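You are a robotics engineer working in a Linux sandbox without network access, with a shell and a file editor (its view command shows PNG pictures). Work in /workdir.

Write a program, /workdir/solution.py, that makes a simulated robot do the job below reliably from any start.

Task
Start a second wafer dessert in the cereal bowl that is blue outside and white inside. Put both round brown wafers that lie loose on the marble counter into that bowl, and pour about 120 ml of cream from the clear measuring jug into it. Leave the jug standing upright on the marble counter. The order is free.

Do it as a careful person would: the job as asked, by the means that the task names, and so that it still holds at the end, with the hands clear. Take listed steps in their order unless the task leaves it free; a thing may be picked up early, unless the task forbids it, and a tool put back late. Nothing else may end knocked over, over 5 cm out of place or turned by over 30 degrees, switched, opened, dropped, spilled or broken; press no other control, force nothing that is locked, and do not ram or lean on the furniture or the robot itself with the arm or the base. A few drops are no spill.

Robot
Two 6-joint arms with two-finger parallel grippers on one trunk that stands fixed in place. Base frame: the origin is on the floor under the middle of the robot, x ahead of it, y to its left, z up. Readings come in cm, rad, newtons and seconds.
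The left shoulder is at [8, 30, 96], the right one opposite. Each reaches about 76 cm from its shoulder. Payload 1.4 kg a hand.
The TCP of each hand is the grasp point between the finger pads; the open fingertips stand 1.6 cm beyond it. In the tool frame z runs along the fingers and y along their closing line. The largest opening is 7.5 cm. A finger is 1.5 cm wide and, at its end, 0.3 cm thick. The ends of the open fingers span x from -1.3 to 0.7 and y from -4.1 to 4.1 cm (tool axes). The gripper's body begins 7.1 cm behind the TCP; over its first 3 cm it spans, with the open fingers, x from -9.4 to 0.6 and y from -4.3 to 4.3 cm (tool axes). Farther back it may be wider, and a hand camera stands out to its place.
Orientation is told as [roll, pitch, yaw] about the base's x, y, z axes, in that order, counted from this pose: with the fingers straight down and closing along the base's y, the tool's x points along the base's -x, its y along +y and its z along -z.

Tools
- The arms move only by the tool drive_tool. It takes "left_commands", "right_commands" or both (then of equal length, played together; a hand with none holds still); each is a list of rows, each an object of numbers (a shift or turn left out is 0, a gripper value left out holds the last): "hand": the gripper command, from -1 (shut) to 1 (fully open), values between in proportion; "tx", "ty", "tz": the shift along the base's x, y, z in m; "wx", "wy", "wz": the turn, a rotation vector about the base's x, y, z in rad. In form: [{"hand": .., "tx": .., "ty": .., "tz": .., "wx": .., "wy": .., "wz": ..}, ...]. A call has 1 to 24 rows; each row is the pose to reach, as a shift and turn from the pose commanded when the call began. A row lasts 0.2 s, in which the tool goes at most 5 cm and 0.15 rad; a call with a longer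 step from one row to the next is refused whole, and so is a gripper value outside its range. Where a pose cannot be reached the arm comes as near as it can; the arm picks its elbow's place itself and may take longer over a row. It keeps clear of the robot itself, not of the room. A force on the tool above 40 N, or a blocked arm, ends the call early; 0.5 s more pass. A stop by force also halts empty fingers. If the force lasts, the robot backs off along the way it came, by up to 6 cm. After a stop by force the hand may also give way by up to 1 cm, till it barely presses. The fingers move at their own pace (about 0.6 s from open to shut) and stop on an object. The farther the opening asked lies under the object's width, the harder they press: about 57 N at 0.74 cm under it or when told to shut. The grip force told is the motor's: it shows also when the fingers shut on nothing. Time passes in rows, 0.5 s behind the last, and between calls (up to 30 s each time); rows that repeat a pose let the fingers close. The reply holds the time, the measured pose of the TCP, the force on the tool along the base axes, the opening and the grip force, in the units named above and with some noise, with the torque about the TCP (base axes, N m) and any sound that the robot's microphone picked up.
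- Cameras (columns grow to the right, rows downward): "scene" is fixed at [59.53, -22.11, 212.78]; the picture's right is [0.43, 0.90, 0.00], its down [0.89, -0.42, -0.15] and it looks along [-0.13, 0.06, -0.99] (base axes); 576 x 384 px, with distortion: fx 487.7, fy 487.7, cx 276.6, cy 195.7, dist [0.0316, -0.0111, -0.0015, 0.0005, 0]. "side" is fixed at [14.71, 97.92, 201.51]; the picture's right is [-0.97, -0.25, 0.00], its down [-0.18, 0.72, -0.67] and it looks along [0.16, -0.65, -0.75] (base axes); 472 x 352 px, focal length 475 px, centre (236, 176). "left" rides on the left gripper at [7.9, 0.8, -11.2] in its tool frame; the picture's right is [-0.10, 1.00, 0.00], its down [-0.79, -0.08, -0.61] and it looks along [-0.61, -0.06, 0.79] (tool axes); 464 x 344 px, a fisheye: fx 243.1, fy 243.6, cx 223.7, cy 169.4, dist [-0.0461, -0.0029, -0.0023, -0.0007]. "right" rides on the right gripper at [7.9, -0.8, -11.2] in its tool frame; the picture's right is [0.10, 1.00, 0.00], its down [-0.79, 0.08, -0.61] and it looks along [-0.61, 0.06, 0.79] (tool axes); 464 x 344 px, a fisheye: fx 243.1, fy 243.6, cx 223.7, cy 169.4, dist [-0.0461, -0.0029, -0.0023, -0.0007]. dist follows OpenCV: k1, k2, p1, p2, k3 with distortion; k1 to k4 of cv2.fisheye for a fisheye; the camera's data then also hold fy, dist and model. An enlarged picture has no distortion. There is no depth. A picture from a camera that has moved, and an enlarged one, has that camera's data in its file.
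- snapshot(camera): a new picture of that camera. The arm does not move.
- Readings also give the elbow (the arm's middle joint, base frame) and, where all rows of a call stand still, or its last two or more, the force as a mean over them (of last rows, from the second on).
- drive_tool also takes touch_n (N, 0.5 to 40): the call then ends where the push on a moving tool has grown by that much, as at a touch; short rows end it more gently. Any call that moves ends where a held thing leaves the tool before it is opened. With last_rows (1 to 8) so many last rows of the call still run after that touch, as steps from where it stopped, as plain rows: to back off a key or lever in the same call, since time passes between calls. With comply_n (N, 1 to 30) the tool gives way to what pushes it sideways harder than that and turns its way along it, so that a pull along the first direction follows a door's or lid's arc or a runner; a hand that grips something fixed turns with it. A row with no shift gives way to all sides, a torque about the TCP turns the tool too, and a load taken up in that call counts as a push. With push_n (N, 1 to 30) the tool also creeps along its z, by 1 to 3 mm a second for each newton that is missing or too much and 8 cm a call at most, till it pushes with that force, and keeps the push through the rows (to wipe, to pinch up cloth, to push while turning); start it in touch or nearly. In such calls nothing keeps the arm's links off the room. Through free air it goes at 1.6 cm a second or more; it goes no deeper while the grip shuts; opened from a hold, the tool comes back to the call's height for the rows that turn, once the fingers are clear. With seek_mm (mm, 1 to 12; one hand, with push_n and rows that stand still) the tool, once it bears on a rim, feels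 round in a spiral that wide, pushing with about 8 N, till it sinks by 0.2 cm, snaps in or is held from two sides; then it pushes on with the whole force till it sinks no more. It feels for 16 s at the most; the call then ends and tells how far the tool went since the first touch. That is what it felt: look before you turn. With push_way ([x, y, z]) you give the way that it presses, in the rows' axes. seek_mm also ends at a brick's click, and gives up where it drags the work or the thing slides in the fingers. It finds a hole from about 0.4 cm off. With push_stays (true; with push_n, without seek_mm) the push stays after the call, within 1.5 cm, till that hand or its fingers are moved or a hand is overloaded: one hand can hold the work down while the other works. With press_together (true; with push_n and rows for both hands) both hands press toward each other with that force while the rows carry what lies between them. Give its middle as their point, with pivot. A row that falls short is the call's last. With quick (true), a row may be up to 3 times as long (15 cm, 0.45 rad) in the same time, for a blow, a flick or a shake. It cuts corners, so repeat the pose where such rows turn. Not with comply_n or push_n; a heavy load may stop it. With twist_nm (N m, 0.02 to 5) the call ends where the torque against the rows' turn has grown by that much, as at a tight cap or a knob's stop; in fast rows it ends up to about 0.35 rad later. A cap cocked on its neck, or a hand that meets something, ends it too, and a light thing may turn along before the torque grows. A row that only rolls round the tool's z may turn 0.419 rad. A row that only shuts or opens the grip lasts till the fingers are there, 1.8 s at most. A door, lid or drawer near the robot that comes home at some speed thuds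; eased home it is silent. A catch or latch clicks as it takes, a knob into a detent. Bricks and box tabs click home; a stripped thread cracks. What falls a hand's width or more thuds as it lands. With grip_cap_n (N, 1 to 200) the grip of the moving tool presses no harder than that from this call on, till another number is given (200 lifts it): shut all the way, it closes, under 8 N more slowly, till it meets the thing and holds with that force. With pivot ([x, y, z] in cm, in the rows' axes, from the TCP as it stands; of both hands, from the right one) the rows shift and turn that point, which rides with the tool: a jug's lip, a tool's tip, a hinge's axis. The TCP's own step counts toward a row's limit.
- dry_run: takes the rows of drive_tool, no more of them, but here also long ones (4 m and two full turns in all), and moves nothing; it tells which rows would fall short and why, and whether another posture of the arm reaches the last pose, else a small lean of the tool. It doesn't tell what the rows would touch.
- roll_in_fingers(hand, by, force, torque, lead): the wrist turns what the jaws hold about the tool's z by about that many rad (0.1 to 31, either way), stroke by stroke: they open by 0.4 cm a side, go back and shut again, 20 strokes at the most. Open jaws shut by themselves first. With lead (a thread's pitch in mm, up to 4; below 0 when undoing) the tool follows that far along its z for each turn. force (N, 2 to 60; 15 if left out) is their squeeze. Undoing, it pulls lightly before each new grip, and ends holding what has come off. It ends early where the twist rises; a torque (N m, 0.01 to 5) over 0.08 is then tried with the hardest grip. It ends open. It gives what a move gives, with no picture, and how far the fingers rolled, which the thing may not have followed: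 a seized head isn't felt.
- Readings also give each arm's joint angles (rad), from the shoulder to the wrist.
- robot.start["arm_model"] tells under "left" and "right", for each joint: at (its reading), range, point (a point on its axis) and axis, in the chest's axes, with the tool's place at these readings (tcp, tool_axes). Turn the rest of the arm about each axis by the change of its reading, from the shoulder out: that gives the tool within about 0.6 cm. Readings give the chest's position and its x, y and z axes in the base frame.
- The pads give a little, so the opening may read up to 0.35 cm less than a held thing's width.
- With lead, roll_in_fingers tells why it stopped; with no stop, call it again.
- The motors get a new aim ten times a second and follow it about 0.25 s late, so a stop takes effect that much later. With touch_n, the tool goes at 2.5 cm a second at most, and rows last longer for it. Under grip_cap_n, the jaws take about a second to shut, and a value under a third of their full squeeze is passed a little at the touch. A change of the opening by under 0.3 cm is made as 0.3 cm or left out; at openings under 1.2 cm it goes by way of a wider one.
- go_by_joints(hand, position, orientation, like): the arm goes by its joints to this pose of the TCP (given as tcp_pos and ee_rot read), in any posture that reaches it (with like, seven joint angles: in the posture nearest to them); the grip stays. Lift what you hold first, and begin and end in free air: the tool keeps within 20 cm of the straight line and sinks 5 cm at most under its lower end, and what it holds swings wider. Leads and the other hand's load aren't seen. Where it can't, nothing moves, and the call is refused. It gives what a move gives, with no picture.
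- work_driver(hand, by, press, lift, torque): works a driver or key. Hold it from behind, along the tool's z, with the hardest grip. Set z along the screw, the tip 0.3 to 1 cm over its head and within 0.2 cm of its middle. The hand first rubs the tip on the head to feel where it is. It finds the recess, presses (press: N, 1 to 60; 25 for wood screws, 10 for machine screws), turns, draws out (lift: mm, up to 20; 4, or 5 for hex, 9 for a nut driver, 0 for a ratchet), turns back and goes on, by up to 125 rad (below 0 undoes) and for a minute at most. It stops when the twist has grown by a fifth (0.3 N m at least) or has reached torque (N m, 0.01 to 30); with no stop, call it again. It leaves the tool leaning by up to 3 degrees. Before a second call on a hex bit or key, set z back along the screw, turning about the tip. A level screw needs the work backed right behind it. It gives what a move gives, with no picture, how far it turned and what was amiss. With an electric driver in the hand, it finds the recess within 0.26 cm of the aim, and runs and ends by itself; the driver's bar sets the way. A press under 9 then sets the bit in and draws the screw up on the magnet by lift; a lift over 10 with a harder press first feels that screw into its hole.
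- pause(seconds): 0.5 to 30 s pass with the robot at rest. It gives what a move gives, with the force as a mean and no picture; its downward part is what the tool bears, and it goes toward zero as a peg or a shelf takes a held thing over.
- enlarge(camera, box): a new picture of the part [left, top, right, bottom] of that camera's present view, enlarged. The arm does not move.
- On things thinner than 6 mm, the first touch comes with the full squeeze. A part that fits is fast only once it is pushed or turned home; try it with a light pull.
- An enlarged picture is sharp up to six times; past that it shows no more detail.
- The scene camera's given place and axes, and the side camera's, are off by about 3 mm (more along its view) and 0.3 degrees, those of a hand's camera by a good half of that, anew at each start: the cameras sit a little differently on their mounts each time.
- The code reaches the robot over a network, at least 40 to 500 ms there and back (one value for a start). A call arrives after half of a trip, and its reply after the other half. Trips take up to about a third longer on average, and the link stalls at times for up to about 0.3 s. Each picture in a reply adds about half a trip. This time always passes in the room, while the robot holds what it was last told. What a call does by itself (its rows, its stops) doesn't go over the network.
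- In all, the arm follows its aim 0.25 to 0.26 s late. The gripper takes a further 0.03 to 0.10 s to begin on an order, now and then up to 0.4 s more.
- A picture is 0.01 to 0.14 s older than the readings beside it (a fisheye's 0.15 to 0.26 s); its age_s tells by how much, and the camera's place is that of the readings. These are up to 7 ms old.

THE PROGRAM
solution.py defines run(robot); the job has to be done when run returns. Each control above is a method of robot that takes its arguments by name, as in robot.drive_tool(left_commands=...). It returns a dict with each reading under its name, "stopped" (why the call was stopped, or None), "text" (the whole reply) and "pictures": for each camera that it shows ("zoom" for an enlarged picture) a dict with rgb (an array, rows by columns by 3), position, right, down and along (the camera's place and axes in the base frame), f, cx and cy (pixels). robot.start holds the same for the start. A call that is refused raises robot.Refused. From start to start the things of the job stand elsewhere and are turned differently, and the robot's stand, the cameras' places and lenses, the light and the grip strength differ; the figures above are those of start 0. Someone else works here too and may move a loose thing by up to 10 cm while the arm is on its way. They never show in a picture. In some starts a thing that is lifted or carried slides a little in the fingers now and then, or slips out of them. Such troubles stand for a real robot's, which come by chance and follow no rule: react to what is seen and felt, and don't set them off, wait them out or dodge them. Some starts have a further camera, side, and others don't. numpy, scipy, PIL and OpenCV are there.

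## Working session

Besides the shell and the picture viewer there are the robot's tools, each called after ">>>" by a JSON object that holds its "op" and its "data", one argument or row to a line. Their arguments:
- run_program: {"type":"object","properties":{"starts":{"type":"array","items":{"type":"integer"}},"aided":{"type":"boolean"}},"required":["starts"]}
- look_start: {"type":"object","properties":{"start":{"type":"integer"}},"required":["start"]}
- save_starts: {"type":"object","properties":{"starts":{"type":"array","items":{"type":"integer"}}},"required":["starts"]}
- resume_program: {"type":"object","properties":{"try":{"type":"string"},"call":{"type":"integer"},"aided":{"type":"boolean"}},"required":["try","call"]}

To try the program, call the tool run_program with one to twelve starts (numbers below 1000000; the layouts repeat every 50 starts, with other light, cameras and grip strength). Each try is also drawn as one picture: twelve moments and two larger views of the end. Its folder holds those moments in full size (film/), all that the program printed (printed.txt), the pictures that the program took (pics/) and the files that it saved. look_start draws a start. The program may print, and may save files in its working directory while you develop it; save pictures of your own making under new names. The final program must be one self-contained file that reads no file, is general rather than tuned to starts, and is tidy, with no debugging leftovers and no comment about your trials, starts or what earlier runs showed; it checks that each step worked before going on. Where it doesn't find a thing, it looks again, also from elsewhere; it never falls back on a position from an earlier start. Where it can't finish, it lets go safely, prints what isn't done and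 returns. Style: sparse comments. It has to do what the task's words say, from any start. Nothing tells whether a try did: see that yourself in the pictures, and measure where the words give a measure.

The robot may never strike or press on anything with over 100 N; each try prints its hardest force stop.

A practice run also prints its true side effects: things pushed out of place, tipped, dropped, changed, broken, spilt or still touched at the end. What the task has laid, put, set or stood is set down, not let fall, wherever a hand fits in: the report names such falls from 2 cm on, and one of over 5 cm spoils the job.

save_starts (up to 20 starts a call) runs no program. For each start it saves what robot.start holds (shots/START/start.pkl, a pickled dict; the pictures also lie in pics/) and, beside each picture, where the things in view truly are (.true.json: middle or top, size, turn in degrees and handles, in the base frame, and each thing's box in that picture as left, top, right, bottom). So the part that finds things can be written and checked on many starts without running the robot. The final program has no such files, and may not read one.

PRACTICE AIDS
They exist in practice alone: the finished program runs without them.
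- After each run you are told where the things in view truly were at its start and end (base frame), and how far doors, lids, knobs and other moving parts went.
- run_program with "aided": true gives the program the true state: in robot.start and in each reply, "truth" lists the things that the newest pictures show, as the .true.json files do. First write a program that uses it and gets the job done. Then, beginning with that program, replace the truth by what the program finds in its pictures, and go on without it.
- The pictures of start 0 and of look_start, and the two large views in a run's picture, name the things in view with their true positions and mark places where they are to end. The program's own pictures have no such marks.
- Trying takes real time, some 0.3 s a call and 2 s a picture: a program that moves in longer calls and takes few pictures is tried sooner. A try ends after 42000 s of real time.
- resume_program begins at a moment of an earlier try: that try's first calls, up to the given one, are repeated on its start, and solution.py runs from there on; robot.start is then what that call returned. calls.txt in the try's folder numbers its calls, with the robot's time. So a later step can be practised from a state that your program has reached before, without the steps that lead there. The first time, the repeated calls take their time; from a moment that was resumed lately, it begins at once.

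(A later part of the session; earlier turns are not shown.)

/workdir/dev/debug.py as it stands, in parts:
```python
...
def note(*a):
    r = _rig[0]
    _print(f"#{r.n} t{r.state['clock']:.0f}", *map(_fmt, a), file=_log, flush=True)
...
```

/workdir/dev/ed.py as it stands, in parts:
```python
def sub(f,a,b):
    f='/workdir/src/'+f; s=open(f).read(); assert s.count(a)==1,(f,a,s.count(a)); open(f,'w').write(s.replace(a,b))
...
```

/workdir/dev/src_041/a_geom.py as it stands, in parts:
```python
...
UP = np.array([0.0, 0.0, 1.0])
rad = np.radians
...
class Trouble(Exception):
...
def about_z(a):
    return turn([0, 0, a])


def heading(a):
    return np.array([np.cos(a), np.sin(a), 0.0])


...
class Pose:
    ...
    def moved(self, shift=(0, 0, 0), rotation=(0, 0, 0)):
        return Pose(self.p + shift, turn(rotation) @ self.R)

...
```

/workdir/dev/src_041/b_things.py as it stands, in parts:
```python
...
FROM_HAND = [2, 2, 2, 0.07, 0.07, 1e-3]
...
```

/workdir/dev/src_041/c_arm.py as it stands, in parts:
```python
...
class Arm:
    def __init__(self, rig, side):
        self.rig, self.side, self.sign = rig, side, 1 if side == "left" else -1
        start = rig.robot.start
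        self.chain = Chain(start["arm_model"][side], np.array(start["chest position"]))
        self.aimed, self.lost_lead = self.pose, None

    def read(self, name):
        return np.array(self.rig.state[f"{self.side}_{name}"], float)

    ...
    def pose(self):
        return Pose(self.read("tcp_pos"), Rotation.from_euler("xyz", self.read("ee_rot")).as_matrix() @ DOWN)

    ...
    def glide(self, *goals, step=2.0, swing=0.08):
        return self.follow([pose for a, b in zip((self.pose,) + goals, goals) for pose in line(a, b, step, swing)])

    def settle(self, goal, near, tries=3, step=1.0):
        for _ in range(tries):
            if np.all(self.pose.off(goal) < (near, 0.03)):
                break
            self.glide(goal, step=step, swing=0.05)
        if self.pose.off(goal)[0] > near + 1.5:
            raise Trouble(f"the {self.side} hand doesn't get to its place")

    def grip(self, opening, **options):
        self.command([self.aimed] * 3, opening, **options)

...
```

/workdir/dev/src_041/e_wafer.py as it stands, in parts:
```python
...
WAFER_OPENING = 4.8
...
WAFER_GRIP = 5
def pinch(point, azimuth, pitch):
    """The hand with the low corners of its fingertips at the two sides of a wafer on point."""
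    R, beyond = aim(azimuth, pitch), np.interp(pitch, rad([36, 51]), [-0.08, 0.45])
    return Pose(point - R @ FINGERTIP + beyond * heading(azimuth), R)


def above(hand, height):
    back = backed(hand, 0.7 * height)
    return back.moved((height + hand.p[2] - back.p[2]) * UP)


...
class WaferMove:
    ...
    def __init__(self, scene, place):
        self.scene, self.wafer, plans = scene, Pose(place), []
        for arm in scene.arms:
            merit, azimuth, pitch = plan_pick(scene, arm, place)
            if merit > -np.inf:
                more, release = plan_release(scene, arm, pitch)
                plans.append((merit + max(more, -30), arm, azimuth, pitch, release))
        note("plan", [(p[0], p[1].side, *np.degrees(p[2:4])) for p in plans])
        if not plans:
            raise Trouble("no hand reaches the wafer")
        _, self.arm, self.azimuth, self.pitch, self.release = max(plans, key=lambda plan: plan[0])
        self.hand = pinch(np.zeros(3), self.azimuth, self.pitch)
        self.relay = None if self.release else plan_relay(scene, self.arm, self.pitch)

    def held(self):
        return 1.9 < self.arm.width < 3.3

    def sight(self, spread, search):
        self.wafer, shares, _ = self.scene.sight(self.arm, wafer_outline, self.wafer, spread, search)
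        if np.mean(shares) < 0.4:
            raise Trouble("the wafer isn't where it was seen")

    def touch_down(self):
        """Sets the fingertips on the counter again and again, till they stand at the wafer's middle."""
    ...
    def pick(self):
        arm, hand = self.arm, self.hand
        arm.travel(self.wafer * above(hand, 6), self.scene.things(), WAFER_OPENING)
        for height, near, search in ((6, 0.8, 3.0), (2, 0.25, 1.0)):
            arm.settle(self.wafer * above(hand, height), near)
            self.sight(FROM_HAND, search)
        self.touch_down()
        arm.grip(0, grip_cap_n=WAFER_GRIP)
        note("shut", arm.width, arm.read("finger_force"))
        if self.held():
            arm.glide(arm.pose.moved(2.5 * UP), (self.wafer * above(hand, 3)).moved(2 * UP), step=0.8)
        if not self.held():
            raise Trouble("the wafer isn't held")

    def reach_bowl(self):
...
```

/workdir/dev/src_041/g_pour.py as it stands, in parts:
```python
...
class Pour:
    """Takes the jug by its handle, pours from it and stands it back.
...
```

```bash
cd /workdir; for s in 55 72 53; do echo == $s; grep -n "plan \|miss\|shut\|PRINT\|TRUE wafer" runs/041_start$s/log.txt | cut -c1-170 | head -48; done
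```

```text
== 55
1:#1 t1       TRUE wafer [49.10 21.10 90.40] yaw -23.00 tilt 0
2:#1 t1       TRUE wafer [38.50 -16.30 90.40] yaw -134.00 tilt 0
10:#7 t7 plan [[7.93 left -70.00 35.00] [3.70 right 50.00 51.00]]
14:#17 t28 miss 0.11 0.06 -0.10 [-0.13 -0.17 -1.46  0.01  0.02 -0.01]
15:#18 t31       TRUE wafer [49.40 21.20 90.40] yaw -21.00 tilt 0
16:#18 t31 shut 2.71 4.2
17:#19 t33       TRUE wafer [48.20 21.60 93.70] yaw -22.00 tilt 3
18:#20 t37       TRUE wafer [40.10 0.20 98.60] yaw 20.00 tilt 12
20:#22 t39       TRUE wafer [41.60 0.70 99.40] yaw 21.00 tilt 13
21:#23 t40       TRUE wafer [41.80 0.60 98.40] yaw 21.00 tilt 14
23:#25 t43       TRUE wafer [43.00 -0.10 93.80] yaw 21.00 tilt 14
24:#25 t43       TRUE wafer [38.50 -16.30 90.40] yaw -134.00 tilt 0
25:#26 t44       TRUE wafer [42.90 0.00 93.10] yaw 21.00 tilt 14
26:#27 t45       TRUE wafer [42.90 0.00 91.60] yaw 21.00 tilt 14
28:#28 t47       TRUE wafer [43.10 0.00 91.20] yaw 24.00 tilt 0
34:#33 t55 plan [[7.02 left -60.00 35.00] [7.93 right -40.00 35.00]]
38:#43 t75 miss 0.03 0.04 0.10 [-0.03 -0.22 -0.89 -0.    0.01 -0.01]
39:#44 t80       TRUE wafer [39.90 -17.10 90.40] yaw -124.00 tilt 0
40:#44 t80 shut 0.00 24.1
41:#46 t84 PRINT A step failed: the wafer isn't held.
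47:#50 t87 plan [[7.02 left -60.00 35.00] [7.93 right -40.00 35.00]]
51:#60 t108 miss -0.03 -0.05 0.07 [-0.03 -0.27 -0.9  -0.01  0.01 -0.  ]
52:#61 t111 shut 2.61 7.6
53:#62 t114       TRUE wafer [39.00 -16.40 94.00] yaw -123.00 tilt 2
54:#63 t120       TRUE wafer [42.10 -2.40 99.10] yaw -22.00 tilt 9
56:#65 t122       TRUE wafer [42.70 -3.80 99.40] yaw -21.00 tilt 11
57:#66 t123       TRUE wafer [42.80 -3.90 98.60] yaw -21.00 tilt 12
59:#68 t125       TRUE wafer [43.80 -3.10 93.80] yaw -21.00 tilt 12
60:#69 t126       TRUE wafer [43.10 0.00 91.20] yaw 24.00 tilt 0
61:#69 t126       TRUE wafer [43.70 -3.20 93.20] yaw -22.00 tilt 12
62:#70 t128       TRUE wafer [43.80 -3.00 91.60] yaw -22.00 tilt 12
64:#71 t130       TRUE wafer [43.80 -3.00 91.20] yaw -21.00 tilt 0
177:#153 t258       TRUE wafer [43.30 0.50 91.20] yaw 41.00 tilt 0
178:#153 t258       TRUE wafer [43.60 -2.70 91.30] yaw -18.00 tilt 1
181:#154 t260       TRUE wafer [43.70 -2.40 91.20] yaw -19.00 tilt 0
183:#155 t260       TRUE wafer [43.60 -2.30 91.40] yaw -21.00 tilt 5
188:#157 t263       TRUE wafer [42.00 -0.10 92.00] yaw 129.00 tilt 133
191:#158 t263       TRUE wafer [42.10 -1.40 91.30] yaw 120.00 tilt 172
194:#159 t263       TRUE wafer [42.20 -1.50 91.20] yaw 123.00 tilt 174
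197:#160 t266       TRUE wafer [43.30 0.50 91.20] yaw 35.00 tilt 0
198:#160 t266       TRUE wafer [42.10 -1.30 91.50] yaw 130.00 tilt 177
202:#162 t266       TRUE wafer [41.90 -0.90 91.60] yaw 128.00 tilt 179
205:#163 t268       TRUE wafer [41.90 -0.50 91.80] yaw 111.00 tilt 172
208:#164 t268       TRUE wafer [41.70 -0.20 91.80] yaw 130.00 tilt 175
211:#165 t268       TRUE wafer [41.90 -0.10 91.90] yaw 110.00 tilt 179
214:#166 t271       TRUE wafer [42.10 0.20 91.90] yaw 92.00 tilt 179
216:#167 t271       TRUE wafer [43.30 0.50 91.20] yaw 33.00 tilt 0
217:#167 t271       TRUE wafer [42.20 0.40 92.00] yaw 91.00 tilt 177
== 72
1:#1 t1       TRUE wafer [51.50 10.60 90.40] yaw 46.00 tilt 0
2:#1 t1       TRUE wafer [37.40 -18.00 90.40] yaw -151.00 tilt 0
10:#7 t6 plan [[6.90 left -80.00 35.00] [7.93 right -40.00 35.00]]
14:#16 t21 miss 0.26 -0.12 0.19 [-0.09 -0.3  -0.83 -0.01  0.01 -0.  ]
16:#18 t24 miss -0.01 0.14 0.17 [-0.03 -0.17 -0.84 -0.    0.01 -0.  ]
17:#19 t29       TRUE wafer [38.20 -19.00 90.40] yaw -159.00 tilt 0
18:#19 t29 shut 0.00 30.1
19:#21 t32 PRINT A step failed: the wafer isn't held.
25:#25 t35 plan [[6.90 left -70.00 35.00] [7.53 right 40.00 40.00]]
29:#36 t55 miss 0.06 -0.01 0.18 [-0.11  0.03 -1.06 -0.01  0.01 -0.01]
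30:#37 t58 shut 2.58 8.1
31:#38 t60       TRUE wafer [50.50 9.60 93.70] yaw 48.00 tilt 1
32:#39 t63       TRUE wafer [47.90 -12.20 97.80] yaw 38.00 tilt 20
34:#41 t65       TRUE wafer [47.60 -12.70 98.60] yaw 37.00 tilt 17
36:#43 t67       TRUE wafer [49.90 -11.80 94.80] yaw 37.00 tilt 15
37:#44 t68       TRUE wafer [49.90 -11.90 93.50] yaw 38.00 tilt 17
38:#45 t69       TRUE wafer [49.90 -11.90 92.10] yaw 38.00 tilt 17
39:#45 t69       TRUE wafer [38.20 -19.10 90.40] yaw -158.00 tilt 0
41:#46 t71       TRUE wafer [49.90 -11.90 91.20] yaw 37.00 tilt 0
47:#51 t77 plan [[6.90 left -60.00 35.00] [7.02 right -40.00 35.00]]
51:#59 t92 miss -0.06 -0.12 0.15 [-0.13 -0.22 -1.12 -0.01  0.02 -0.01]
52:#60 t99       TRUE wafer [38.80 -19.90 90.40] yaw -162.00 tilt 0
53:#60 t99 shut 1.30 1.6
54:#61 t101       TRUE wafer [39.40 -20.10 90.40] yaw -170.00 tilt 0
55:#62 t102 PRINT A step failed: the wafer isn't held.
61:#66 t105 plan [[6.59 left -60.00 40.00] [7.02 right -40.00 35.00]]
65:#73 t119 miss 0.14 -0.12 0.15 [-0.04 -0.23 -1.32 -0.    0.01 -0.01]
67:#75 t122 miss -0.15 -0.02 0.13 [-0.13 -0.16 -1.32  0.    0.02 -0.01]
69:#77 t126 miss -0.12 0.05 0.08 [-0.21 -0.06 -1.33  0.    0.02 -0.  ]
70:#78 t128       TRUE wafer [40.10 -21.30 90.40] yaw -163.00 tilt 0
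71:#78 t128 shut 1.43 8.4
72:#79 t130       TRUE wafer [40.40 -21.40 90.40] yaw -170.00 tilt 0
73:#80 t132 PRINT A step failed: the wafer isn't held.
79:#84 t134 plan [[6.78 left -50.00 40.00] [7.81 right -10.00 35.00]]
83:#92 t148 miss 0.05 -0.14 -0.03 [-0.05 -0.14 -1.34 -0.    0.02  0.  ]
84:#93 t151       TRUE wafer [40.90 -21.80 90.40] yaw -164.00 tilt 0
85:#93 t151 shut 2.55 7.3
86:#94 t154       TRUE wafer [38.50 -21.80 93.40] yaw -164.00 tilt 3
88:#95 t157       TRUE wafer [50.40 -11.30 91.20] yaw 38.00 tilt 0
89:#95 t157       TRUE wafer [52.60 -10.00 91.40] yaw 64.00 tilt 8
90:#97 t160 PRINT A step failed: the move stopped in row 10 (right hand): the held thing left the tool.
197:#165 t226       TRUE wafer [52.60 -9.90 91.60] yaw 63.00 tilt 17
201:#167 t226       TRUE wafer [52.60 -9.80 91.60] yaw 60.00 tilt 20
204:#168 t228       TRUE wafer [52.40 -9.40 92.00] yaw 58.00 tilt 8
207:#169 t228       TRUE wafer [52.50 -9.20 92.00] yaw 59.00 tilt 3
210:#170 t228       TRUE wafer [52.50 -8.90 92.10] yaw 60.00 tilt 4
213:#171 t229       TRUE wafer [50.40 -11.30 91.20] yaw 38.00 tilt 0
214:#171 t229       TRUE wafer [52.30 -8.50 92.20] yaw 57.00 tilt 2
== 53
1:#1 t1       TRUE wafer [53.30 23.20 90.40] yaw -54.00 tilt 0
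2:#1 t1       TRUE wafer [39.60 -3.10 90.40] yaw -90.00 tilt 0
10:#7 t6 plan [[7.48 left -60.00 35.00]]
14:#18 t23 miss 0.27 -0.00 0.10 [-0.07 -0.25 -0.87 -0.    0.01 -0.01]
16:#20 t26 miss -0.09 -0.04 0.08 [-0.16 -0.21 -0.87 -0.    0.02 -0.  ]
17:#21 t29 shut 2.77 4.0
18:#22 t31       TRUE wafer [52.20 24.00 93.60] yaw -54.00 tilt 2
19:#23 t35       TRUE wafer [49.70 3.20 98.60] yaw -24.00 tilt 7
22:#26 t37       TRUE wafer [51.50 2.10 94.80] yaw -24.00 tilt 5
23:#27 t38       TRUE wafer [51.50 2.10 93.30] yaw -24.00 tilt 6
24:#28 t40       TRUE wafer [51.50 2.10 91.70] yaw -24.00 tilt 6
26:#29 t41       TRUE wafer [51.50 2.10 91.20] yaw -24.00 tilt 0
27:#29 t41       TRUE wafer [39.60 -3.10 90.40] yaw -90.00 tilt 0
33:#34 t49 plan [[7.02 left -70.00 35.00] [7.02 right -20.00 35.00]]
37:#42 t66 miss -0.10 -0.17 -0.15 [-0.34 -0.08 -1.88  0.01  0.02 -0.01]
38:#43 t70       TRUE wafer [39.70 -2.20 90.40] yaw -92.00 tilt 0
39:#43 t70 shut 0.00 1.1
40:#45 t74 PRINT A step failed: the wafer isn't held.
46:#49 t79 plan [[7.02 left -40.00 35.00] [7.02 right -20.00 35.00]]
50:#56 t95 miss -0.07 -0.05 -0.16 [-0.09  0.13 -1.9   0.02  0.02 -0.  ]
51:#57 t98       TRUE wafer [40.00 -1.80 90.40] yaw -88.00 tilt 1
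52:#57 t98 shut 2.59 9.2
53:#58 t101       TRUE wafer [38.40 -0.70 92.50] yaw -89.00 tilt 4
54:#59 t103       TRUE wafer [52.10 1.40 99.60] yaw -109.00 tilt 1
56:#61 t105       TRUE wafer [52.30 1.60 98.30] yaw -109.00 tilt 1
57:#62 t106       TRUE wafer [51.50 2.10 91.20] yaw -24.00 tilt 0
58:#62 t106       TRUE wafer [52.50 1.70 98.00] yaw -109.00 tilt 2
59:#63 t106       TRUE wafer [52.60 1.80 98.60] yaw -109.00 tilt 2
61:#65 t109       TRUE wafer [54.30 0.10 95.40] yaw -108.00 tilt 4
62:#66 t110       TRUE wafer [54.10 0.00 93.00] yaw -108.00 tilt 2
63:#67 t111       TRUE wafer [54.20 -0.10 91.90] yaw -109.00 tilt 2
65:#68 t112       TRUE wafer [54.10 0.10 91.20] yaw -109.00 tilt 0
66:#69 t114       TRUE wafer [51.50 2.10 91.20] yaw -24.00 tilt 0
229:#178 t239       TRUE wafer [51.50 2.10 92.70] yaw -24.00 tilt 0
230:#178 t239       TRUE wafer [54.20 0.10 92.70] yaw -109.00 tilt 0
```

```bash
cd /workdir; cat dev/ed.py; python3 - <<'E'
import sys; sys.path.insert(0,'dev')
from ed import *
sub('e_wafer.py','[-0.08, 0.45])','[0.02, 0.45])')
sub('e_wafer.py','''        self.hand = pinch(np.zeros(3), self.azimuth, self.pitch)
''','''        self.hand = pinch(self.arm.pinch_trim * heading(self.azimuth), self.azimuth, self.pitch)
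''')
sub('e_wafer.py','''        self.touch_down()
        arm.grip(0, grip_cap_n=WAFER_GRIP)
        note("shut", arm.width, arm.read("finger_force"))
        if self.held():
            arm.glide(arm.pose.moved(2.5 * UP), (self.wafer * above(hand, 3)).moved(2 * UP), step=0.8)
        if not self.held():
            raise Trouble("the wafer isn't held")
''','''        before = self.wafer
        self.touch_down()
        arm.grip(0, grip_cap_n=WAFER_GRIP)
        note("shut", arm.width, arm.read("finger_force"))
        if not self.held():
            self.trim_pinch(before)
            raise Trouble("the wafer has escaped the fingers")
        arm.glide(arm.pose.moved(2.5 * UP), (self.wafer * above(hand, 3)).moved(2 * UP), step=0.8)
        if not self.held():
            raise Trouble("the wafer has slipped out")

    def trim_pinch(self, before):
        """A wafer that escapes ahead was pinched short of its middle, and the other way round."""
        arm, self.wafer = self.arm, before
        arm.grip(WAFER_OPENING)
        arm.glide(arm.pose.moved(3 * UP), before * above(self.hand, 2), step=1.0)
        arm.settle(before * above(self.hand, 2), 0.25)
        self.sight(FROM_HAND, 2.5)
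        arm.pinch_trim += np.clip(0.2 * (self.wafer.p - before.p) @ heading(self.azimuth), -0.2, 0.2)
        note("trim", (self.wafer.p - before.p) @ about_z(self.azimuth), arm.pinch_trim)
''')
sub('c_arm.py','self.aimed, self.lost_lead = self.pose, None','self.aimed, self.lost_lead, self.pinch_trim = self.pose, None, 0.0')
E
sh dev/build.sh; grep -n "bowl\|wafer" runs/041_start53/log.txt | sed -n 1,3p; ls runs | tail -12
```

```text
def sub(f,a,b):
    f='/workdir/src/'+f; s=open(f).read(); assert s.count(a)==1,(f,a,s.count(a)); open(f,'w').write(s.replace(a,b))
def between(f,a,b,new):
    f='/workdir/src/'+f; s=open(f).read(); assert s.count(a)==1,(f,a,s.count(a)); i=s.index(a); j=s.index(b,i) if b else len(s); open(f,'w').write(s[:i]+new+s[j:])
1654 solution.py
1:#1 t1       TRUE wafer [53.30 23.20 90.40] yaw -54.00 tilt 0
2:#1 t1       TRUE wafer [39.60 -3.10 90.40] yaw -90.00 tilt 0
3:#1 t1       TRUE bowl [52.70 1.40 93.40] yaw 1.00 tilt 0
040_start60
040_start75
040_start83
040_start84
041_start29
041_start53
041_start55
041_start60
041_start63
041_start68
041_start72
041_start78
```

>>> {"op": "run_program", "data": {
  "starts": [156,158,161,165,167,169,170,171],
  "aided": true
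}}

```text
start 156: the program ran to its end; ended at 314 s after 214 calls; force stops 0; side effects: none; picture: runs/042_start156/film.png
truly, at the start (base frame, cm): vanilla wafer middle [55.4, 25.6, 90.4], turned -29.0 degrees; cereal bowl middle [69.3, 9.8, 93.4], turned 87.0 degrees; vanilla wafer middle [50.7, 4.8, 90.4], turned -114.0 degrees; measuring jug middle [59.6, -9.8, 97.2], turned 77.0 degrees; counter front top [61.0, 5.0, 90.0], turned -90.0 degrees; right dish cupboard door middle [52.4, -21.9, 51.1], turned to 0.0 degrees (shut 0.0, open 108.0); left dish cupboard door middle [52.4, 17.9, 51.1], turned to 0.0 degrees (shut 0.0, open 108.0)
truly, at the end (base frame, cm): vanilla wafer middle [73.0, 9.2, 92.9], turned -23.0 degrees; cereal bowl middle [69.3, 9.8, 93.4], turned 87.0 degrees; vanilla wafer middle [71.6, 12.7, 92.9], turned -38.0 degrees; measuring jug middle [57.5, -12.3, 97.2], turned 178.0 degrees; counter front top [61.0, 5.0, 90.0], turned -90.0 degrees
truly, parts that move: right dish cupboard door turns from 0 (shut) to 108 (open) degrees: 0 at the start, 0 to 0 on the way, 0 at the end; left dish cupboard door turns from 0 (shut) to 108 (open) degrees: 0 at the start, 0 to 0 on the way, 0 at the end; top utensil unit drawer slides from 0 (shut) to 475 (open) mm: 0 at the start, 0 to 0 on the way, 0 at the end; stand mixer beater turns from 0 (shut) to 180 (open) degrees: 0 at the start, 0 to 0 on the way, 0 at the end

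start 158: the program ran to its end; ended at 267 s after 188 calls; force stops 0; side effects: none; picture: runs/042_start158/film.png
truly, at the start (base frame, cm): vanilla wafer middle [57.5, 22.6, 90.4], turned 162.0 degrees; cereal bowl middle [56.9, 6.3, 93.4], turned -90.0 degrees; vanilla wafer middle [42.7, 3.2, 90.4], turned -152.0 degrees; measuring jug middle [56.1, -27.3, 97.2], turned -22.0 degrees; counter front top [51.0, 0.0, 90.0], turned -90.0 degrees; right dish cupboard door middle [42.4, -26.9, 51.1], turned to 0.0 degrees (shut 0.0, open 108.0); left dish cupboard door middle [42.4, 12.9, 51.1], turned to 0.0 degrees (shut 0.0, open 108.0); top utensil unit drawer middle [62.3, 58.0, 78.0], slid to 0.0 (shut 0.0, open 47.5)
truly, at the end (base frame, cm): vanilla wafer middle [58.7, 5.4, 93.0], turned -176.0 degrees; cereal bowl middle [56.9, 6.3, 93.4], turned -90.0 degrees; vanilla wafer middle [55.4, 7.7, 93.0], turned -101.0 degrees; measuring jug middle [56.3, -27.9, 97.2], turned -43.0 degrees; counter front top [51.0, 0.0, 90.0], turned -90.0 degrees
truly, parts that move: right dish cupboard door turns from 0 (shut) to 108 (open) degrees: 0 at the start, 0 to 0 on the way, 0 at the end; left dish cupboard door turns from 0 (shut) to 108 (open) degrees: 0 at the start, 0 to 0 on the way, 0 at the end; top utensil unit drawer slides from 0 (shut) to 475 (open) mm: 0 at the start, 0 to 0 on the way, 0 at the end; kitchen scale tare button slides from 0 (shut) to 2 (open) mm: -0 at the start, -0 to -0 on the way, -0 at the end; stand mixer beater turns from 0 (shut) to 180 (open) degrees: 0 at the start, 0 to 0 on the way, 0 at the end; stand mixer head turns from 0 (shut) to 50 (open) degrees: -0 at the start, -0 to -0 on the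 way, -0 at the end

start 161: the program ran to its end; ended at 253 s after 199 calls; force stops 0; side effects: none; picture: runs/042_start161/film.png
truly, at the start (base frame, cm): vanilla wafer middle [52.6, 14.7, 90.4], turned 156.0 degrees; cereal bowl middle [58.0, 0.5, 93.4], turned 93.0 degrees; vanilla wafer middle [46.6, -1.6, 90.4], turned 4.0 degrees; measuring jug middle [53.0, -27.7, 97.2], turned 148.0 degrees; counter front top [51.0, -5.0, 90.0], turned -90.0 degrees; right dish cupboard door middle [42.4, -31.9, 51.1], turned to 0.0 degrees (shut 0.0, open 108.0); top utensil unit drawer middle [62.3, 53.0, 78.0], slid to 0.0 (shut 0.0, open 47.5); kitchen scale tare button middle [59.8, 59.9, 91.9], slid to -0.0 (shut 0.0, open 0.2)
truly, at the end (base frame, cm): vanilla wafer middle [56.9, -1.0, 92.9], turned 167.0 degrees; cereal bowl middle [58.2, 0.3, 93.4], turned 92.0 degrees; vanilla wafer middle [60.1, -0.2, 92.9], turned -25.0 degrees; measuring jug middle [52.8, -28.9, 97.2], turned -137.0 degrees; counter front top [51.0, -5.0, 90.0], turned -90.0 degrees; kitchen scale tare button middle [59.8, 59.9, 91.9], slid to -0.0 (shut 0.0, open 0.2)
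truly, parts that move: right dish cupboard door turns from 0 (shut) to 108 (open) degrees: 0 at the start, 0 to 0 on the way, 0 at the end; top utensil unit drawer slides from 0 (shut) to 475 (open) mm: 0 at the start, 0 to 0 on the way, 0 at the end; kitchen scale tare button slides from 0 (shut) to 2 (open) mm: -0 at the start, -0 to -0 on the way, -0 at the end; left dish cupboard door turns from 0 (shut) to 108 (open) degrees: 0 at the start, 0 to 0 on the way, 0 at the end; stand mixer beater turns from 0 (shut) to 180 (open) degrees: 0 at the start, 0 to 0 on the way, 0 at the end

start 165: the program ran to its end; ended at 329 s after 206 calls; force stops 0; side effects: none; picture: runs/042_start165/film.png
truly, at the start (base frame, cm): vanilla wafer middle [47.2, 11.6, 90.4], turned -79.0 degrees; cereal bowl middle [58.2, -3.6, 93.4], turned 174.0 degrees; vanilla wafer middle [44.3, -10.2, 90.4], turned -80.0 degrees; measuring jug middle [48.9, -29.1, 97.2], turned -179.0 degrees; counter front top [51.0, -10.0, 90.0], turned -90.0 degrees; top utensil unit drawer middle [62.3, 48.0, 78.0], slid to 0.0 (shut 0.0, open 47.5); kitchen scale tare button middle [59.8, 54.9, 91.9], slid to -0.0 (shut 0.0, open 0.2); right dish cupboard door middle [42.4, -36.9, 51.1], turned to 0.0 degrees (shut 0.0, open 108.0); second utensil unit drawer middle [62.3, 48.0, 63.6], slid to 0.0 (shut 0.0, open 47.5)
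truly, at the end (base frame, cm): vanilla wafer middle [56.0, -2.3, 92.7], turned -163.0 degrees; cereal bowl middle [58.2, -3.6, 93.4], turned 174.0 degrees; vanilla wafer middle [58.9, -5.4, 93.0], turned -5.0 degrees; measuring jug middle [48.6, -29.7, 97.2], turned -145.0 degrees; counter front top [51.0, -10.0, 90.0], turned -90.0 degrees; kitchen scale tare button middle [59.8, 54.9, 91.9], slid to -0.0 (shut 0.0, open 0.2)
truly, parts that move: top utensil unit drawer slides from 0 (shut) to 475 (open) mm: 0 at the start, 0 to 0 on the way, 0 at the end; kitchen scale tare button slides from 0 (shut) to 2 (open) mm: -0 at the start, -0 to -0 on the way, -0 at the end; right dish cupboard door turns from 0 (shut) to 108 (open) degrees: 0 at the start, 0 to 0 on the way, 0 at the end; second utensil unit drawer slides from 0 (shut) to 475 (open) mm: 0 at the start, 0 to 0 on the way, 0 at the end; left dish cupboard door turns from 0 (shut) to 108 (open) degrees: 0 at the start, 0 to 0 on the way, 0 at the end; stand mixer beater turns from 0 (shut) to 180 (open) degrees: 0 at the start, 0 to 0 on the way, 0 at the end
A step failed: the move stopped in row 1 (right hand): the held thing left the tool.
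A step failed: the wafer has escaped the fingers.
A step failed: the move stopped in row 13 (right hand): the held thing left the tool.

start 167: the program ran to its end; ended at 282 s after 214 calls; force stops 0; side effects: none; picture: runs/042_start167/film.png
truly, at the start (base frame, cm): vanilla wafer middle [54.6, 17.2, 90.4], turned -171.0 degrees; cereal bowl middle [55.3, 0.7, 93.4], turned -178.0 degrees; vanilla wafer middle [44.4, -7.9, 90.4], turned -179.0 degrees; measuring jug middle [55.4, -21.2, 97.2], turned 146.0 degrees; counter front top [51.0, -5.0, 90.0], turned -90.0 degrees; right dish cupboard door middle [42.4, -31.9, 51.1], turned to 0.0 degrees (shut 0.0, open 108.0); top utensil unit drawer middle [62.3, 53.0, 78.0], slid to 0.0 (shut 0.0, open 47.5); kitchen scale tare button middle [59.8, 59.9, 91.9], slid to -0.0 (shut 0.0, open 0.2)
truly, at the end (base frame, cm): vanilla wafer middle [54.2, 2.0, 92.9], turned -153.0 degrees; cereal bowl middle [55.3, 0.7, 93.4], turned -178.0 degrees; vanilla wafer middle [57.0, 0.5, 92.9], turned 169.0 degrees; measuring jug middle [54.3, -22.9, 97.2], turned -142.0 degrees; counter front top [51.0, -5.0, 90.0], turned -90.0 degrees; kitchen scale tare button middle [59.8, 59.9, 91.9], slid to -0.0 (shut 0.0, open 0.2)
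truly, parts that move: right dish cupboard door turns from 0 (shut) to 108 (open) degrees: 0 at the start, 0 to 0 on the way, 0 at the end; top utensil unit drawer slides from 0 (shut) to 475 (open) mm: 0 at the start, 0 to 0 on the way, 0 at the end; kitchen scale tare button slides from 0 (shut) to 2 (open) mm: -0 at the start, -0 to -0 on the way, -0 at the end; left dish cupboard door turns from 0 (shut) to 108 (open) degrees: 0 at the start, 0 to 0 on the way, 0 at the end; stand mixer beater turns from 0 (shut) to 180 (open) degrees: 0 at the start, 0 to 0 on the way, 0 at the end
A step failed: the move stopped in row 3 (left hand): the held thing left the tool.

start 169: the program ran to its end; ended at 278 s after 208 calls; force stops 0; side effects: none; picture: runs/042_start169/film.png
truly, at the start (base frame, cm): vanilla wafer middle [50.2, 21.0, 90.4], turned -91.0 degrees; cereal bowl middle [56.9, 0.7, 93.4], turned -1.0 degrees; vanilla wafer middle [43.4, -6.1, 90.4], turned -92.0 degrees; measuring jug middle [45.2, -23.3, 97.2], turned -174.0 degrees; counter front top [51.0, -5.0, 90.0], turned -90.0 degrees; right dish cupboard door middle [42.4, -31.9, 51.1], turned to 0.0 degrees (shut 0.0, open 108.0); top utensil unit drawer middle [62.3, 53.0, 78.0], slid to 0.0 (shut 0.0, open 47.5); kitchen scale tare button middle [59.8, 59.9, 91.9], slid to -0.0 (shut 0.0, open 0.2)
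truly, at the end (base frame, cm): vanilla wafer middle [58.6, -0.5, 92.9], turned -49.0 degrees; cereal bowl middle [56.9, 0.7, 93.4], turned -1.0 degrees; vanilla wafer middle [60.0, 2.2, 92.9], turned 103.0 degrees; measuring jug middle [44.9, -24.1, 97.2], turned -172.0 degrees; counter front top [51.0, -5.0, 90.0], turned -90.0 degrees; kitchen scale tare button middle [59.8, 59.9, 91.9], slid to -0.0 (shut 0.0, open 0.2)
truly, parts that move: right dish cupboard door turns from 0 (shut) to 108 (open) degrees: 0 at the start, 0 to 0 on the way, 0 at the end; top utensil unit drawer slides from 0 (shut) to 475 (open) mm: 0 at the start, 0 to 0 on the way, 0 at the end; kitchen scale tare button slides from 0 (shut) to 2 (open) mm: -0 at the start, -0 to -0 on the way, -0 at the end; second utensil unit drawer slides from 0 (shut) to 475 (open) mm: 0 at the start, 0 to 0 on the way, 0 at the end; left dish cupboard door turns from 0 (shut) to 108 (open) degrees: 0 at the start, 0 to 0 on the way, 0 at the end
A step failed: the move stopped in row 8 (right hand): the held thing left the tool.

start 170: the program ran to its end; ended at 210 s after 167 calls; force stops 0; side effects: none; picture: runs/042_start170/film.png
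truly, at the start (base frame, cm): vanilla wafer middle [52.3, 24.9, 90.4], turned 160.0 degrees; cereal bowl middle [56.0, 2.0, 93.4], turned -90.0 degrees; vanilla wafer middle [42.0, -1.6, 90.4], turned -31.0 degrees; measuring jug middle [51.5, -16.3, 97.2], turned -81.0 degrees; counter front top [51.0, -5.0, 90.0], turned -90.0 degrees; right dish cupboard door middle [42.4, -31.9, 51.1], turned to 0.0 degrees (shut 0.0, open 108.0); top utensil unit drawer middle [62.3, 53.0, 78.0], slid to 0.0 (shut 0.0, open 47.5); kitchen scale tare button middle [59.8, 59.9, 91.9], slid to -0.0 (shut 0.0, open 0.2)
truly, at the end (base frame, cm): vanilla wafer middle [58.0, 3.0, 92.9], turned -132.0 degrees; cereal bowl middle [56.2, 2.1, 93.4], turned -88.0 degrees; vanilla wafer middle [56.7, 0.6, 92.9], turned -44.0 degrees; measuring jug middle [51.5, -16.3, 97.2], turned -77.0 degrees; counter front top [51.0, -5.0, 90.0], turned -90.0 degrees; kitchen scale tare button middle [59.8, 59.9, 91.9], slid to -0.0 (shut 0.0, open 0.2)
truly, parts that move: right dish cupboard door turns from 0 (shut) to 108 (open) degrees: 0 at the start, 0 to 0 on the way, 0 at the end; top utensil unit drawer slides from 0 (shut) to 475 (open) mm: 0 at the start, 0 to 0 on the way, 0 at the end; kitchen scale tare button slides from 0 (shut) to 2 (open) mm: -0 at the start, -0 to -0 on the way, -0 at the end; second utensil unit drawer slides from 0 (shut) to 475 (open) mm: 0 at the start, 0 to 0 on the way, 0 at the end; left dish cupboard door turns from 0 (shut) to 108 (open) degrees: 0 at the start, 0 to 0 on the way, 0 at the end; stand mixer beater turns from 0 (shut) to 180 (open) degrees: 0 at the start, 0 to 0 on the way, 0 at the end

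start 171: the program ran to its end; ended at 210 s after 173 calls; force stops 0; side effects: none; picture: runs/042_start171/film.png
truly, at the start (base frame, cm): vanilla wafer middle [53.1, 23.0, 90.4], turned -170.0 degrees; cereal bowl middle [54.7, 7.3, 93.4], turned 4.0 degrees; vanilla wafer middle [42.8, 3.7, 90.4], turned -7.0 degrees; measuring jug middle [51.5, -28.0, 97.2], turned -143.0 degrees; counter front top [51.0, 0.0, 90.0], turned -90.0 degrees; right dish cupboard door middle [42.4, -26.9, 51.1], turned to 0.0 degrees (shut 0.0, open 108.0); left dish cupboard door middle [42.4, 12.9, 51.1], turned to 0.0 degrees (shut 0.0, open 108.0); top utensil unit drawer middle [62.3, 58.0, 78.0], slid to 0.0 (shut 0.0, open 47.5)
truly, at the end (base frame, cm): vanilla wafer middle [56.1, 6.7, 92.9], turned -164.0 degrees; cereal bowl middle [54.7, 7.3, 93.4], turned 4.0 degrees; vanilla wafer middle [53.0, 8.3, 93.0], turned -24.0 degrees; measuring jug middle [51.4, -28.0, 97.2], turned -141.0 degrees; counter front top [51.0, 0.0, 90.0], turned -90.0 degrees
truly, parts that move: right dish cupboard door turns from 0 (shut) to 108 (open) degrees: 0 at the start, 0 to 0 on the way, 0 at the end; left dish cupboard door turns from 0 (shut) to 108 (open) degrees: 0 at the start, 0 to 0 on the way, 0 at the end; top utensil unit drawer slides from 0 (shut) to 475 (open) mm: 0 at the start, 0 to 0 on the way, 0 at the end; kitchen scale tare button slides from 0 (shut) to 2 (open) mm: -0 at the start, -0 to -0 on the way, -0 at the end; stand mixer beater turns from 0 (shut) to 180 (open) degrees: 0 at the start, 0 to 0 on the way, 0 at the end
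```

```bash
cd /workdir; cp -r src dev/src_042; for s in 156 158 161 165 167 169 170 171; do echo == $s; grep "POURED\|PRINT\|TEXT\|trim\|shut " runs/042_start$s/log.txt | cut -c1-170; done
```

```text
== 156
#19 t33 shut 2.46 6.0
#48 t82 shut 2.74 3.9
#111 t188 U 390.70 0.27 POURED 0.00
#210 t305 U 275.38 0.27 POURED 115.32
== 158
#17 t31 shut 2.73 2.7
#44 t77 shut 2.69 6.8
#79 t137 U 319.49 0.28 POURED 0.00
#184 t259 U 194.63 0.29 POURED 124.86
== 161
#16 t28 shut 2.70 3.3
#43 t75 shut 2.62 7.5
#85 t139 U 342.63 0.23 POURED 0.00
#195 t248 U 225.36 0.24 POURED 117.27
== 165
#18 t34 shut 2.48 5.9
#23 t44 TEXT 1 stopped stopped in row 1 (right hand): the held thing left the tool; the commanded pose is now the measured one
#25 t48 PRINT A step failed: the move stopped in row 1 (right hand): the held thing left the tool.
#43 t86 shut 0.09 0.1
#49 t93 trim [-1.28 -0.18  0.11] -0.20
#51 t97 PRINT A step failed: the wafer has escaped the fingers.
#67 t132 shut 2.68 6.9
#69 t138 TEXT 13 stopped heard: thud | stopped in row 13 (right hand): the held thing left the tool; the commanded pose is now the measured one
#71 t142 PRINT A step failed: the move stopped in row 13 (right hand): the held thing left the tool.
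#100 t191 U 384.27 0.27 POURED 0.00
#202 t321 U 261.53 0.20 POURED 122.75
== 167
#18 t29 shut 2.15 3.7
#20 t33 TEXT 14 stopped stopped in row 3 (left hand): the held thing left the tool; the commanded pose is now the measured one
#22 t36 PRINT A step failed: the move stopped in row 3 (left hand): the held thing left the tool.
#39 t65 shut 2.68 6.4
#64 t104 shut 2.53 8.7
#103 t166 U 383.70 0.23 POURED 0.00
#210 t276 U 262.85 0.23 POURED 120.84
== 169
#22 t34 shut 2.62 9.2
#48 t79 shut 2.77 3.7
#50 t85 TEXT 16 stopped heard: thud | stopped in row 8 (right hand): the held thing left the tool; the commanded pose is now the measured one
#52 t88 PRINT A step failed: the move stopped in row 8 (right hand): the held thing left the tool.
#73 t124 shut 2.68 6.6
#96 t161 U 360.98 0.23 POURED 0.00
#203 t268 U 242.74 0.27 POURED 118.24
== 170
#17 t27 shut 2.54 8.7
#43 t73 shut 2.73 6.5
#56 t92 TEXT 7  left hand out of reach, approached as far as the arm can: row 7 (row 7: the arm can't take that pose from this posture; short by 0.9 cm and 0.0 rad)
#66 t106 U 379.48 0.26 POURED 0.00
#163 t204 U 259.77 0.21 POURED 119.70
== 171
#17 t29 shut 2.69 3.3
#43 t68 shut 2.66 3.2
#63 t97 U 313.51 0.27 POURED 0.00
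#169 t204 U 193.97 0.28 POURED 119.55
```

```bash
cd /workdir; awk '{n=substr($1,2)+0; if (n>=15 && n<=76) print}' runs/042_start165/log.txt | grep -v "locate\|calm\|TRUE jug" | cut -c1-190 | head -60; echo ======167; awk '{n=substr($1,2)+0; if (n>=12 && n<=27) print}' runs/042_start167/log.txt | grep -v "locate\|calm\|TRUE jug" | cut -c1-190; echo ======169;  awk '{n=substr($1,2)+0; if (n>=44 && n<=58) print}' runs/042_start169/log.txt | grep -v "locate\|calm\|TRUE jug" | cut -c1-190
```

```text
#17 t30 sight wafer_outline [ 44.86 -11.32  89.56] [ 0.07  0.1  -0.01] [ 0.2  -0.38  0.  ] [1. 1.]
#17 t30 miss -0.02 0.25 -0.11 [ 0.1  -0.16 -1.26 -0.01  0.01 -0.01]
#18 t34 shut 2.48 5.9
#19 t36       TRUE wafer [43.00 -10.10 94.10] yaw -76.00 tilt 3
#20 t39       TRUE wafer [56.40 -2.90 99.80] yaw -46.00 tilt 9
#21 t39 sight bowl_from_aside [58.45 -4.84 89.26] [ 0.41 -1.04 -0.74] [-1.73  2.58  0.  ] [1.   0.93 1.  ]
#22 t41       TRUE wafer [57.70 -3.40 99.90] yaw -46.00 tilt 7
#23 t44 TEXT 1 stopped stopped in row 1 (right hand): the held thing left the tool; the commanded pose is now the measured one
#23 t44       TRUE wafer [58.30 -5.60 91.20] yaw -5.00 tilt 0
#25 t48 PRINT A step failed: the move stopped in row 1 (right hand): the held thing left the tool.
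#29 t53 survey [[47.  11.5 90. ]] 1.07
#29 t53 state 0 0.00 [0.00 0.00 0.00]
#29 t53 plan [[6.64 left -80.00 35.00] [6.95 right 40.00 35.00]]
#33 t68 sight wafer_outline [48.17 10.56 89.23] [ 1.17 -0.94 -0.77] [-1.65 -0.98  0.  ] [1. 1.]
#35 t71 sight wafer_outline [48.2  10.74 89.43] [0.03 0.17 0.2 ] [0.85 0.15 0.  ] [1. 1.]
#40 t78 sight wafer_outline [48.16 10.94 89.44] [-0.04  0.21  0.01] [0.17 0.05 0.  ] [1. 1.]
#40 t78 miss 0.30 0.24 -0.12 [ 0.12  0.06 -1.32 -0.    0.01  0.  ]
#42 t81 sight wafer_outline [48.13 10.97 89.46] [-0.03  0.03  0.03] [ 0.02 -0.    0.  ] [1. 1.]
#42 t81 miss -0.06 0.20 -0.13 [-0.03  0.15 -1.35 -0.01  0.01  0.  ]
#43 t86       TRUE wafer [46.40 10.70 90.40] yaw -91.00 tilt 0
#43 t86 shut 0.09 0.1
#49 t93 sight wafer_outline [47.33  9.77 89.54] [-0.86 -0.96  0.11] [-1.04  0.73 -0.  ] [1. 1.]
#49 t93 trim [-1.28 -0.18  0.11] -0.20
#51 t97 PRINT A step failed: the wafer has escaped the fingers.
#56 t105 survey [[46.  10.5 90. ]] 1.07
#56 t105 state 0 0.00 [0.00 0.00 0.00]
#56 t105 plan [[7.11 left -70.00 35.00] [7.58 right 30.00 35.00]]
#59 t118 sight wafer_outline [47.27  9.69 89.2 ] [ 1.27 -0.81 -0.8 ] [-2.39 -0.79  0.  ] [1. 1.]
#62 t122 sight wafer_outline [47.44  9.78 89.49] [0.17 0.1  0.29] [ 0.79 -0.12  0.  ] [1. 1.]
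#66 t128 sight wafer_outline [47.4   9.9  89.44] [-0.04  0.12 -0.05] [ 0.26 -0.06  0.  ] [1. 1.]
#66 t128 miss 0.02 0.09 -0.09 [ 0.   -0.13 -2.03 -0.02  0.03  0.01]
#67 t132 shut 2.68 6.9
#68 t134       TRUE wafer [45.30 9.30 92.00] yaw -91.00 tilt 5
#69 t138 TEXT 13 stopped heard: thud | stopped in row 13 (right hand): the held thing left the tool; the commanded pose is now the measured one
#69 t138       TRUE wafer [56.80 -4.30 91.30] yaw -146.00 tilt 168
#69 t138       TRUE wafer [58.60 -5.60 91.20] yaw -5.00 tilt 0
#71 t142 PRINT A step failed: the move stopped in row 13 (right hand): the held thing left the tool.
#75 t147 survey [] 1.95
#75 t147 state 0 0.00 [0.00 0.00 0.00]
======167
#12 t20 sight wafer_outline [54.77 16.6  90.01] [-0.16 -0.01  0.12] [-0.8  -0.68  0.  ] [1. 1.]
#17 t26 sight wafer_outline [54.76 16.63 90.06] [-0.02  0.03  0.05] [-0.05 -0.23  0.  ] [1. 1.]
#17 t26 miss -0.11 0.03 -0.14 [-0.07 -0.18 -0.84 -0.    0.01 -0.  ]
#18 t29       TRUE wafer [54.70 17.70 90.40] yaw 178.00 tilt 0
#18 t29 shut 2.15 3.7
#19 t31       TRUE wafer [53.10 18.60 93.20] yaw 178.00 tilt 4
#20 t33 TEXT 14 stopped stopped in row 3 (left hand): the held thing left the tool; the commanded pose is now the measured one
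#20 t33       TRUE wafer [52.40 20.40 90.40] yaw -178.00 tilt 0
#22 t36 PRINT A step failed: the move stopped in row 3 (left hand): the held thing left the tool.
#26 t40 survey [[52.  20.5 90. ] [44. -8. 90.]] 0.00
#26 t40 state 0 0.00 [0.00 0.00 0.00]
#26 t40 plan [[6.98 left -40.00 35.00] [6.95 right -30.00 35.00]]
======169
#47 t77 sight wafer_outline [43.19 -6.02 89.91] [ 0.05 -0.05 -0.07] [ 0.01 -0.51  0.  ] [1. 1.]
#47 t77 miss -0.02 -0.08 -0.08 [ 0.04 -0.21 -1.27 -0.01  0.02 -0.01]
#48 t79 shut 2.77 3.7
#49 t82       TRUE wafer [42.00 -6.30 93.30] yaw -93.00 tilt 3
#50 t85 TEXT 16 stopped heard: thud | stopped in row 8 (right hand): the held thing left the tool; the commanded pose is now the measured one
#50 t85       TRUE wafer [45.40 -3.80 90.40] yaw 65.00 tilt 0
#52 t88 PRINT A step failed: the move stopped in row 8 (right hand): the held thing left the tool.
#56 t93 survey [[45.  -3.5 90. ]] 1.07
#56 t93 state 1 0.00 [0.00 0.00 0.00]
#56 t93 plan [[6.68 left -20.00 35.00] [6.95 right -20.00 35.00]]
```

```bash
cd /workdir; ls runs/042_start165; sed -n 17,25p runs/042_start165/calls.txt | cut -c1-200; for f in runs/03[4-9]*/log.txt runs/04*/log.txt; do awk -v f=$(dirname $f | xargs basename) '/ shut /{if(w!="")print f,w,"?"; w=$4" "$5; t=substr($2,2); if($4<1.9){w=""}} / low /{if(w!=""){n=split($0,a,"]"); split(a[2],b," "); print f,w,"low",b[1], substr($2,2)-t; w=""}} /left the tool/&&/TEXT/{if(w!=""){print f,w,"LOST",substr($2,2)-t; w=""}}' $f; done | sort -k2,2n | awk '{printf "%s | ", $0; if(NR%3==0)print ""}'
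```

```text
calls.txt
film
film.png
log.txt
pics
printed.txt
solution.py
17 30.2 s enlarge
18 33.5 s drive_tool
19 35.9 s drive_tool
20 39.4 s drive_tool
21 39.7 s enlarge
22 41.4 s drive_tool
23 44.3 s drive_tool
24 46.1 s drive_tool
25 47.5 s drive_tool
042_start167 2.15 3.7 LOST 4 | 042_start156 2.46 6.0 low 2.46 16 | 042_start165 2.48 5.9 LOST 10 | 
042_start167 2.53 8.7 low 2.53 11 | 042_start170 2.54 8.7 low 2.51 13 | 036_start9 2.55 7.7 low 2.55 14 | 
041_start72 2.55 7.3 LOST 6 | 035_start14 2.57 4.7 ? | 041_start63 2.58 7.4 LOST 12 | 
041_start72 2.58 8.1 low 2.58 11 | 041_start53 2.59 9.2 low 2.59 13 | 041_start68 2.59 7.7 low 2.54 13 | 
036_start16 2.61 7.6 low 2.61 13 | 041_start55 2.61 7.6 low 2.61 17 | 036_start29 2.62 5.4 low 2.62 15 | 
036_start9 2.62 9.0 low 2.62 13 | 042_start161 2.62 7.5 low 2.61 13 | 042_start169 2.62 9.2 low 2.60 12 | 
034_start14 2.65 6.0 low 2.65 15 | 036_start14 2.65 7.5 low 2.65 16 | 041_start68 2.65 5.4 low 2.65 13 | 
036_start29 2.66 5.3 ? | 042_start171 2.66 3.2 low 2.66 13 | 036_start16 2.67 6.3 low 2.67 15 | 
041_start78 2.67 7.6 low 2.67 10 | 042_start165 2.68 6.9 LOST 6 | 042_start167 2.68 6.4 low 2.68 10 | 
042_start169 2.68 6.6 low 2.68 14 | 034_start7 2.69 4.2 low 2.69 13 | 034_start7 2.69 5.6 low 2.69 17 | 
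035_start14 2.69 5.8 ? | 041_start29 2.69 5.1 low 2.69 15 | 042_start158 2.69 6.8 low 2.69 12 | 
042_start171 2.69 3.3 low 2.66 11 | 041_start63 2.70 6.6 low 2.70 12 | 042_start161 2.70 3.3 low 2.70 13 | 
041_start55 2.71 4.2 low 2.67 14 | 041_start60 2.71 7.3 low 2.71 12 | 041_start78 2.72 7.2 low 2.70 11 | 
042_start158 2.73 2.7 low 2.73 16 | 042_start170 2.73 6.5 low 2.73 16 | 042_start156 2.74 3.9 low 2.74 14 | 
041_start60 2.75 3.7 low 2.75 13 | 041_start29 2.76 6.2 low 2.76 14 | 035_start14 2.77 6.1 ? | 
036_start14 2.77 5.8 low 2.77 16 | 041_start53 2.77 4.0 low 2.77 11 | 042_start169 2.77 3.7 LOST 6 | 
035_start14 2.81 3.8 ? | 035_start14 2.81 4.2 ? | 035_start14 2.81 4.5 ? | 
035_start14 2.81 4.6 ? | 
```

```bash
cd /workdir; python3 - <<'E'
import sys; sys.path.insert(0,'dev')
from ed import *
sub('e_wafer.py','''        if not self.held():
            self.trim_pinch(before)
            raise Trouble("the wafer has escaped the fingers")
''','''        if not self.held() or arm.width < 2.4 - 0.1 * self.scene.setbacks:
            self.trim_pinch(before)
            raise Trouble("the wafer isn't pinched at its middle")
''')
E
cat > dev/x15.py <<'E'

_pr, _pp = plan_release, plan_pick
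def plan_release(scene, arm, held_pitch):
    return (-np.inf, None) if arm.side == "left" else _pr(scene, arm, held_pitch)
def plan_pick(scene, arm, place, best_pitch=rad(33)):
    r = _pp(scene, arm, place, best_pitch)
    return (-np.inf, *r[1:]) if arm.side == "right" and place[1] > 14 else r
_meter = Pour.meter
_first = [True]
def _m(self):
    global PORTION
    if _first[0]:
        PORTION = 70 if self.volume < 330 else 98
    _first[0] = False
    try:
        _meter(self)
    finally:
        PORTION = 120
Pour.meter = _m
E
sh dev/build.sh dev/x15.py
```

```text
1673 solution.py
```

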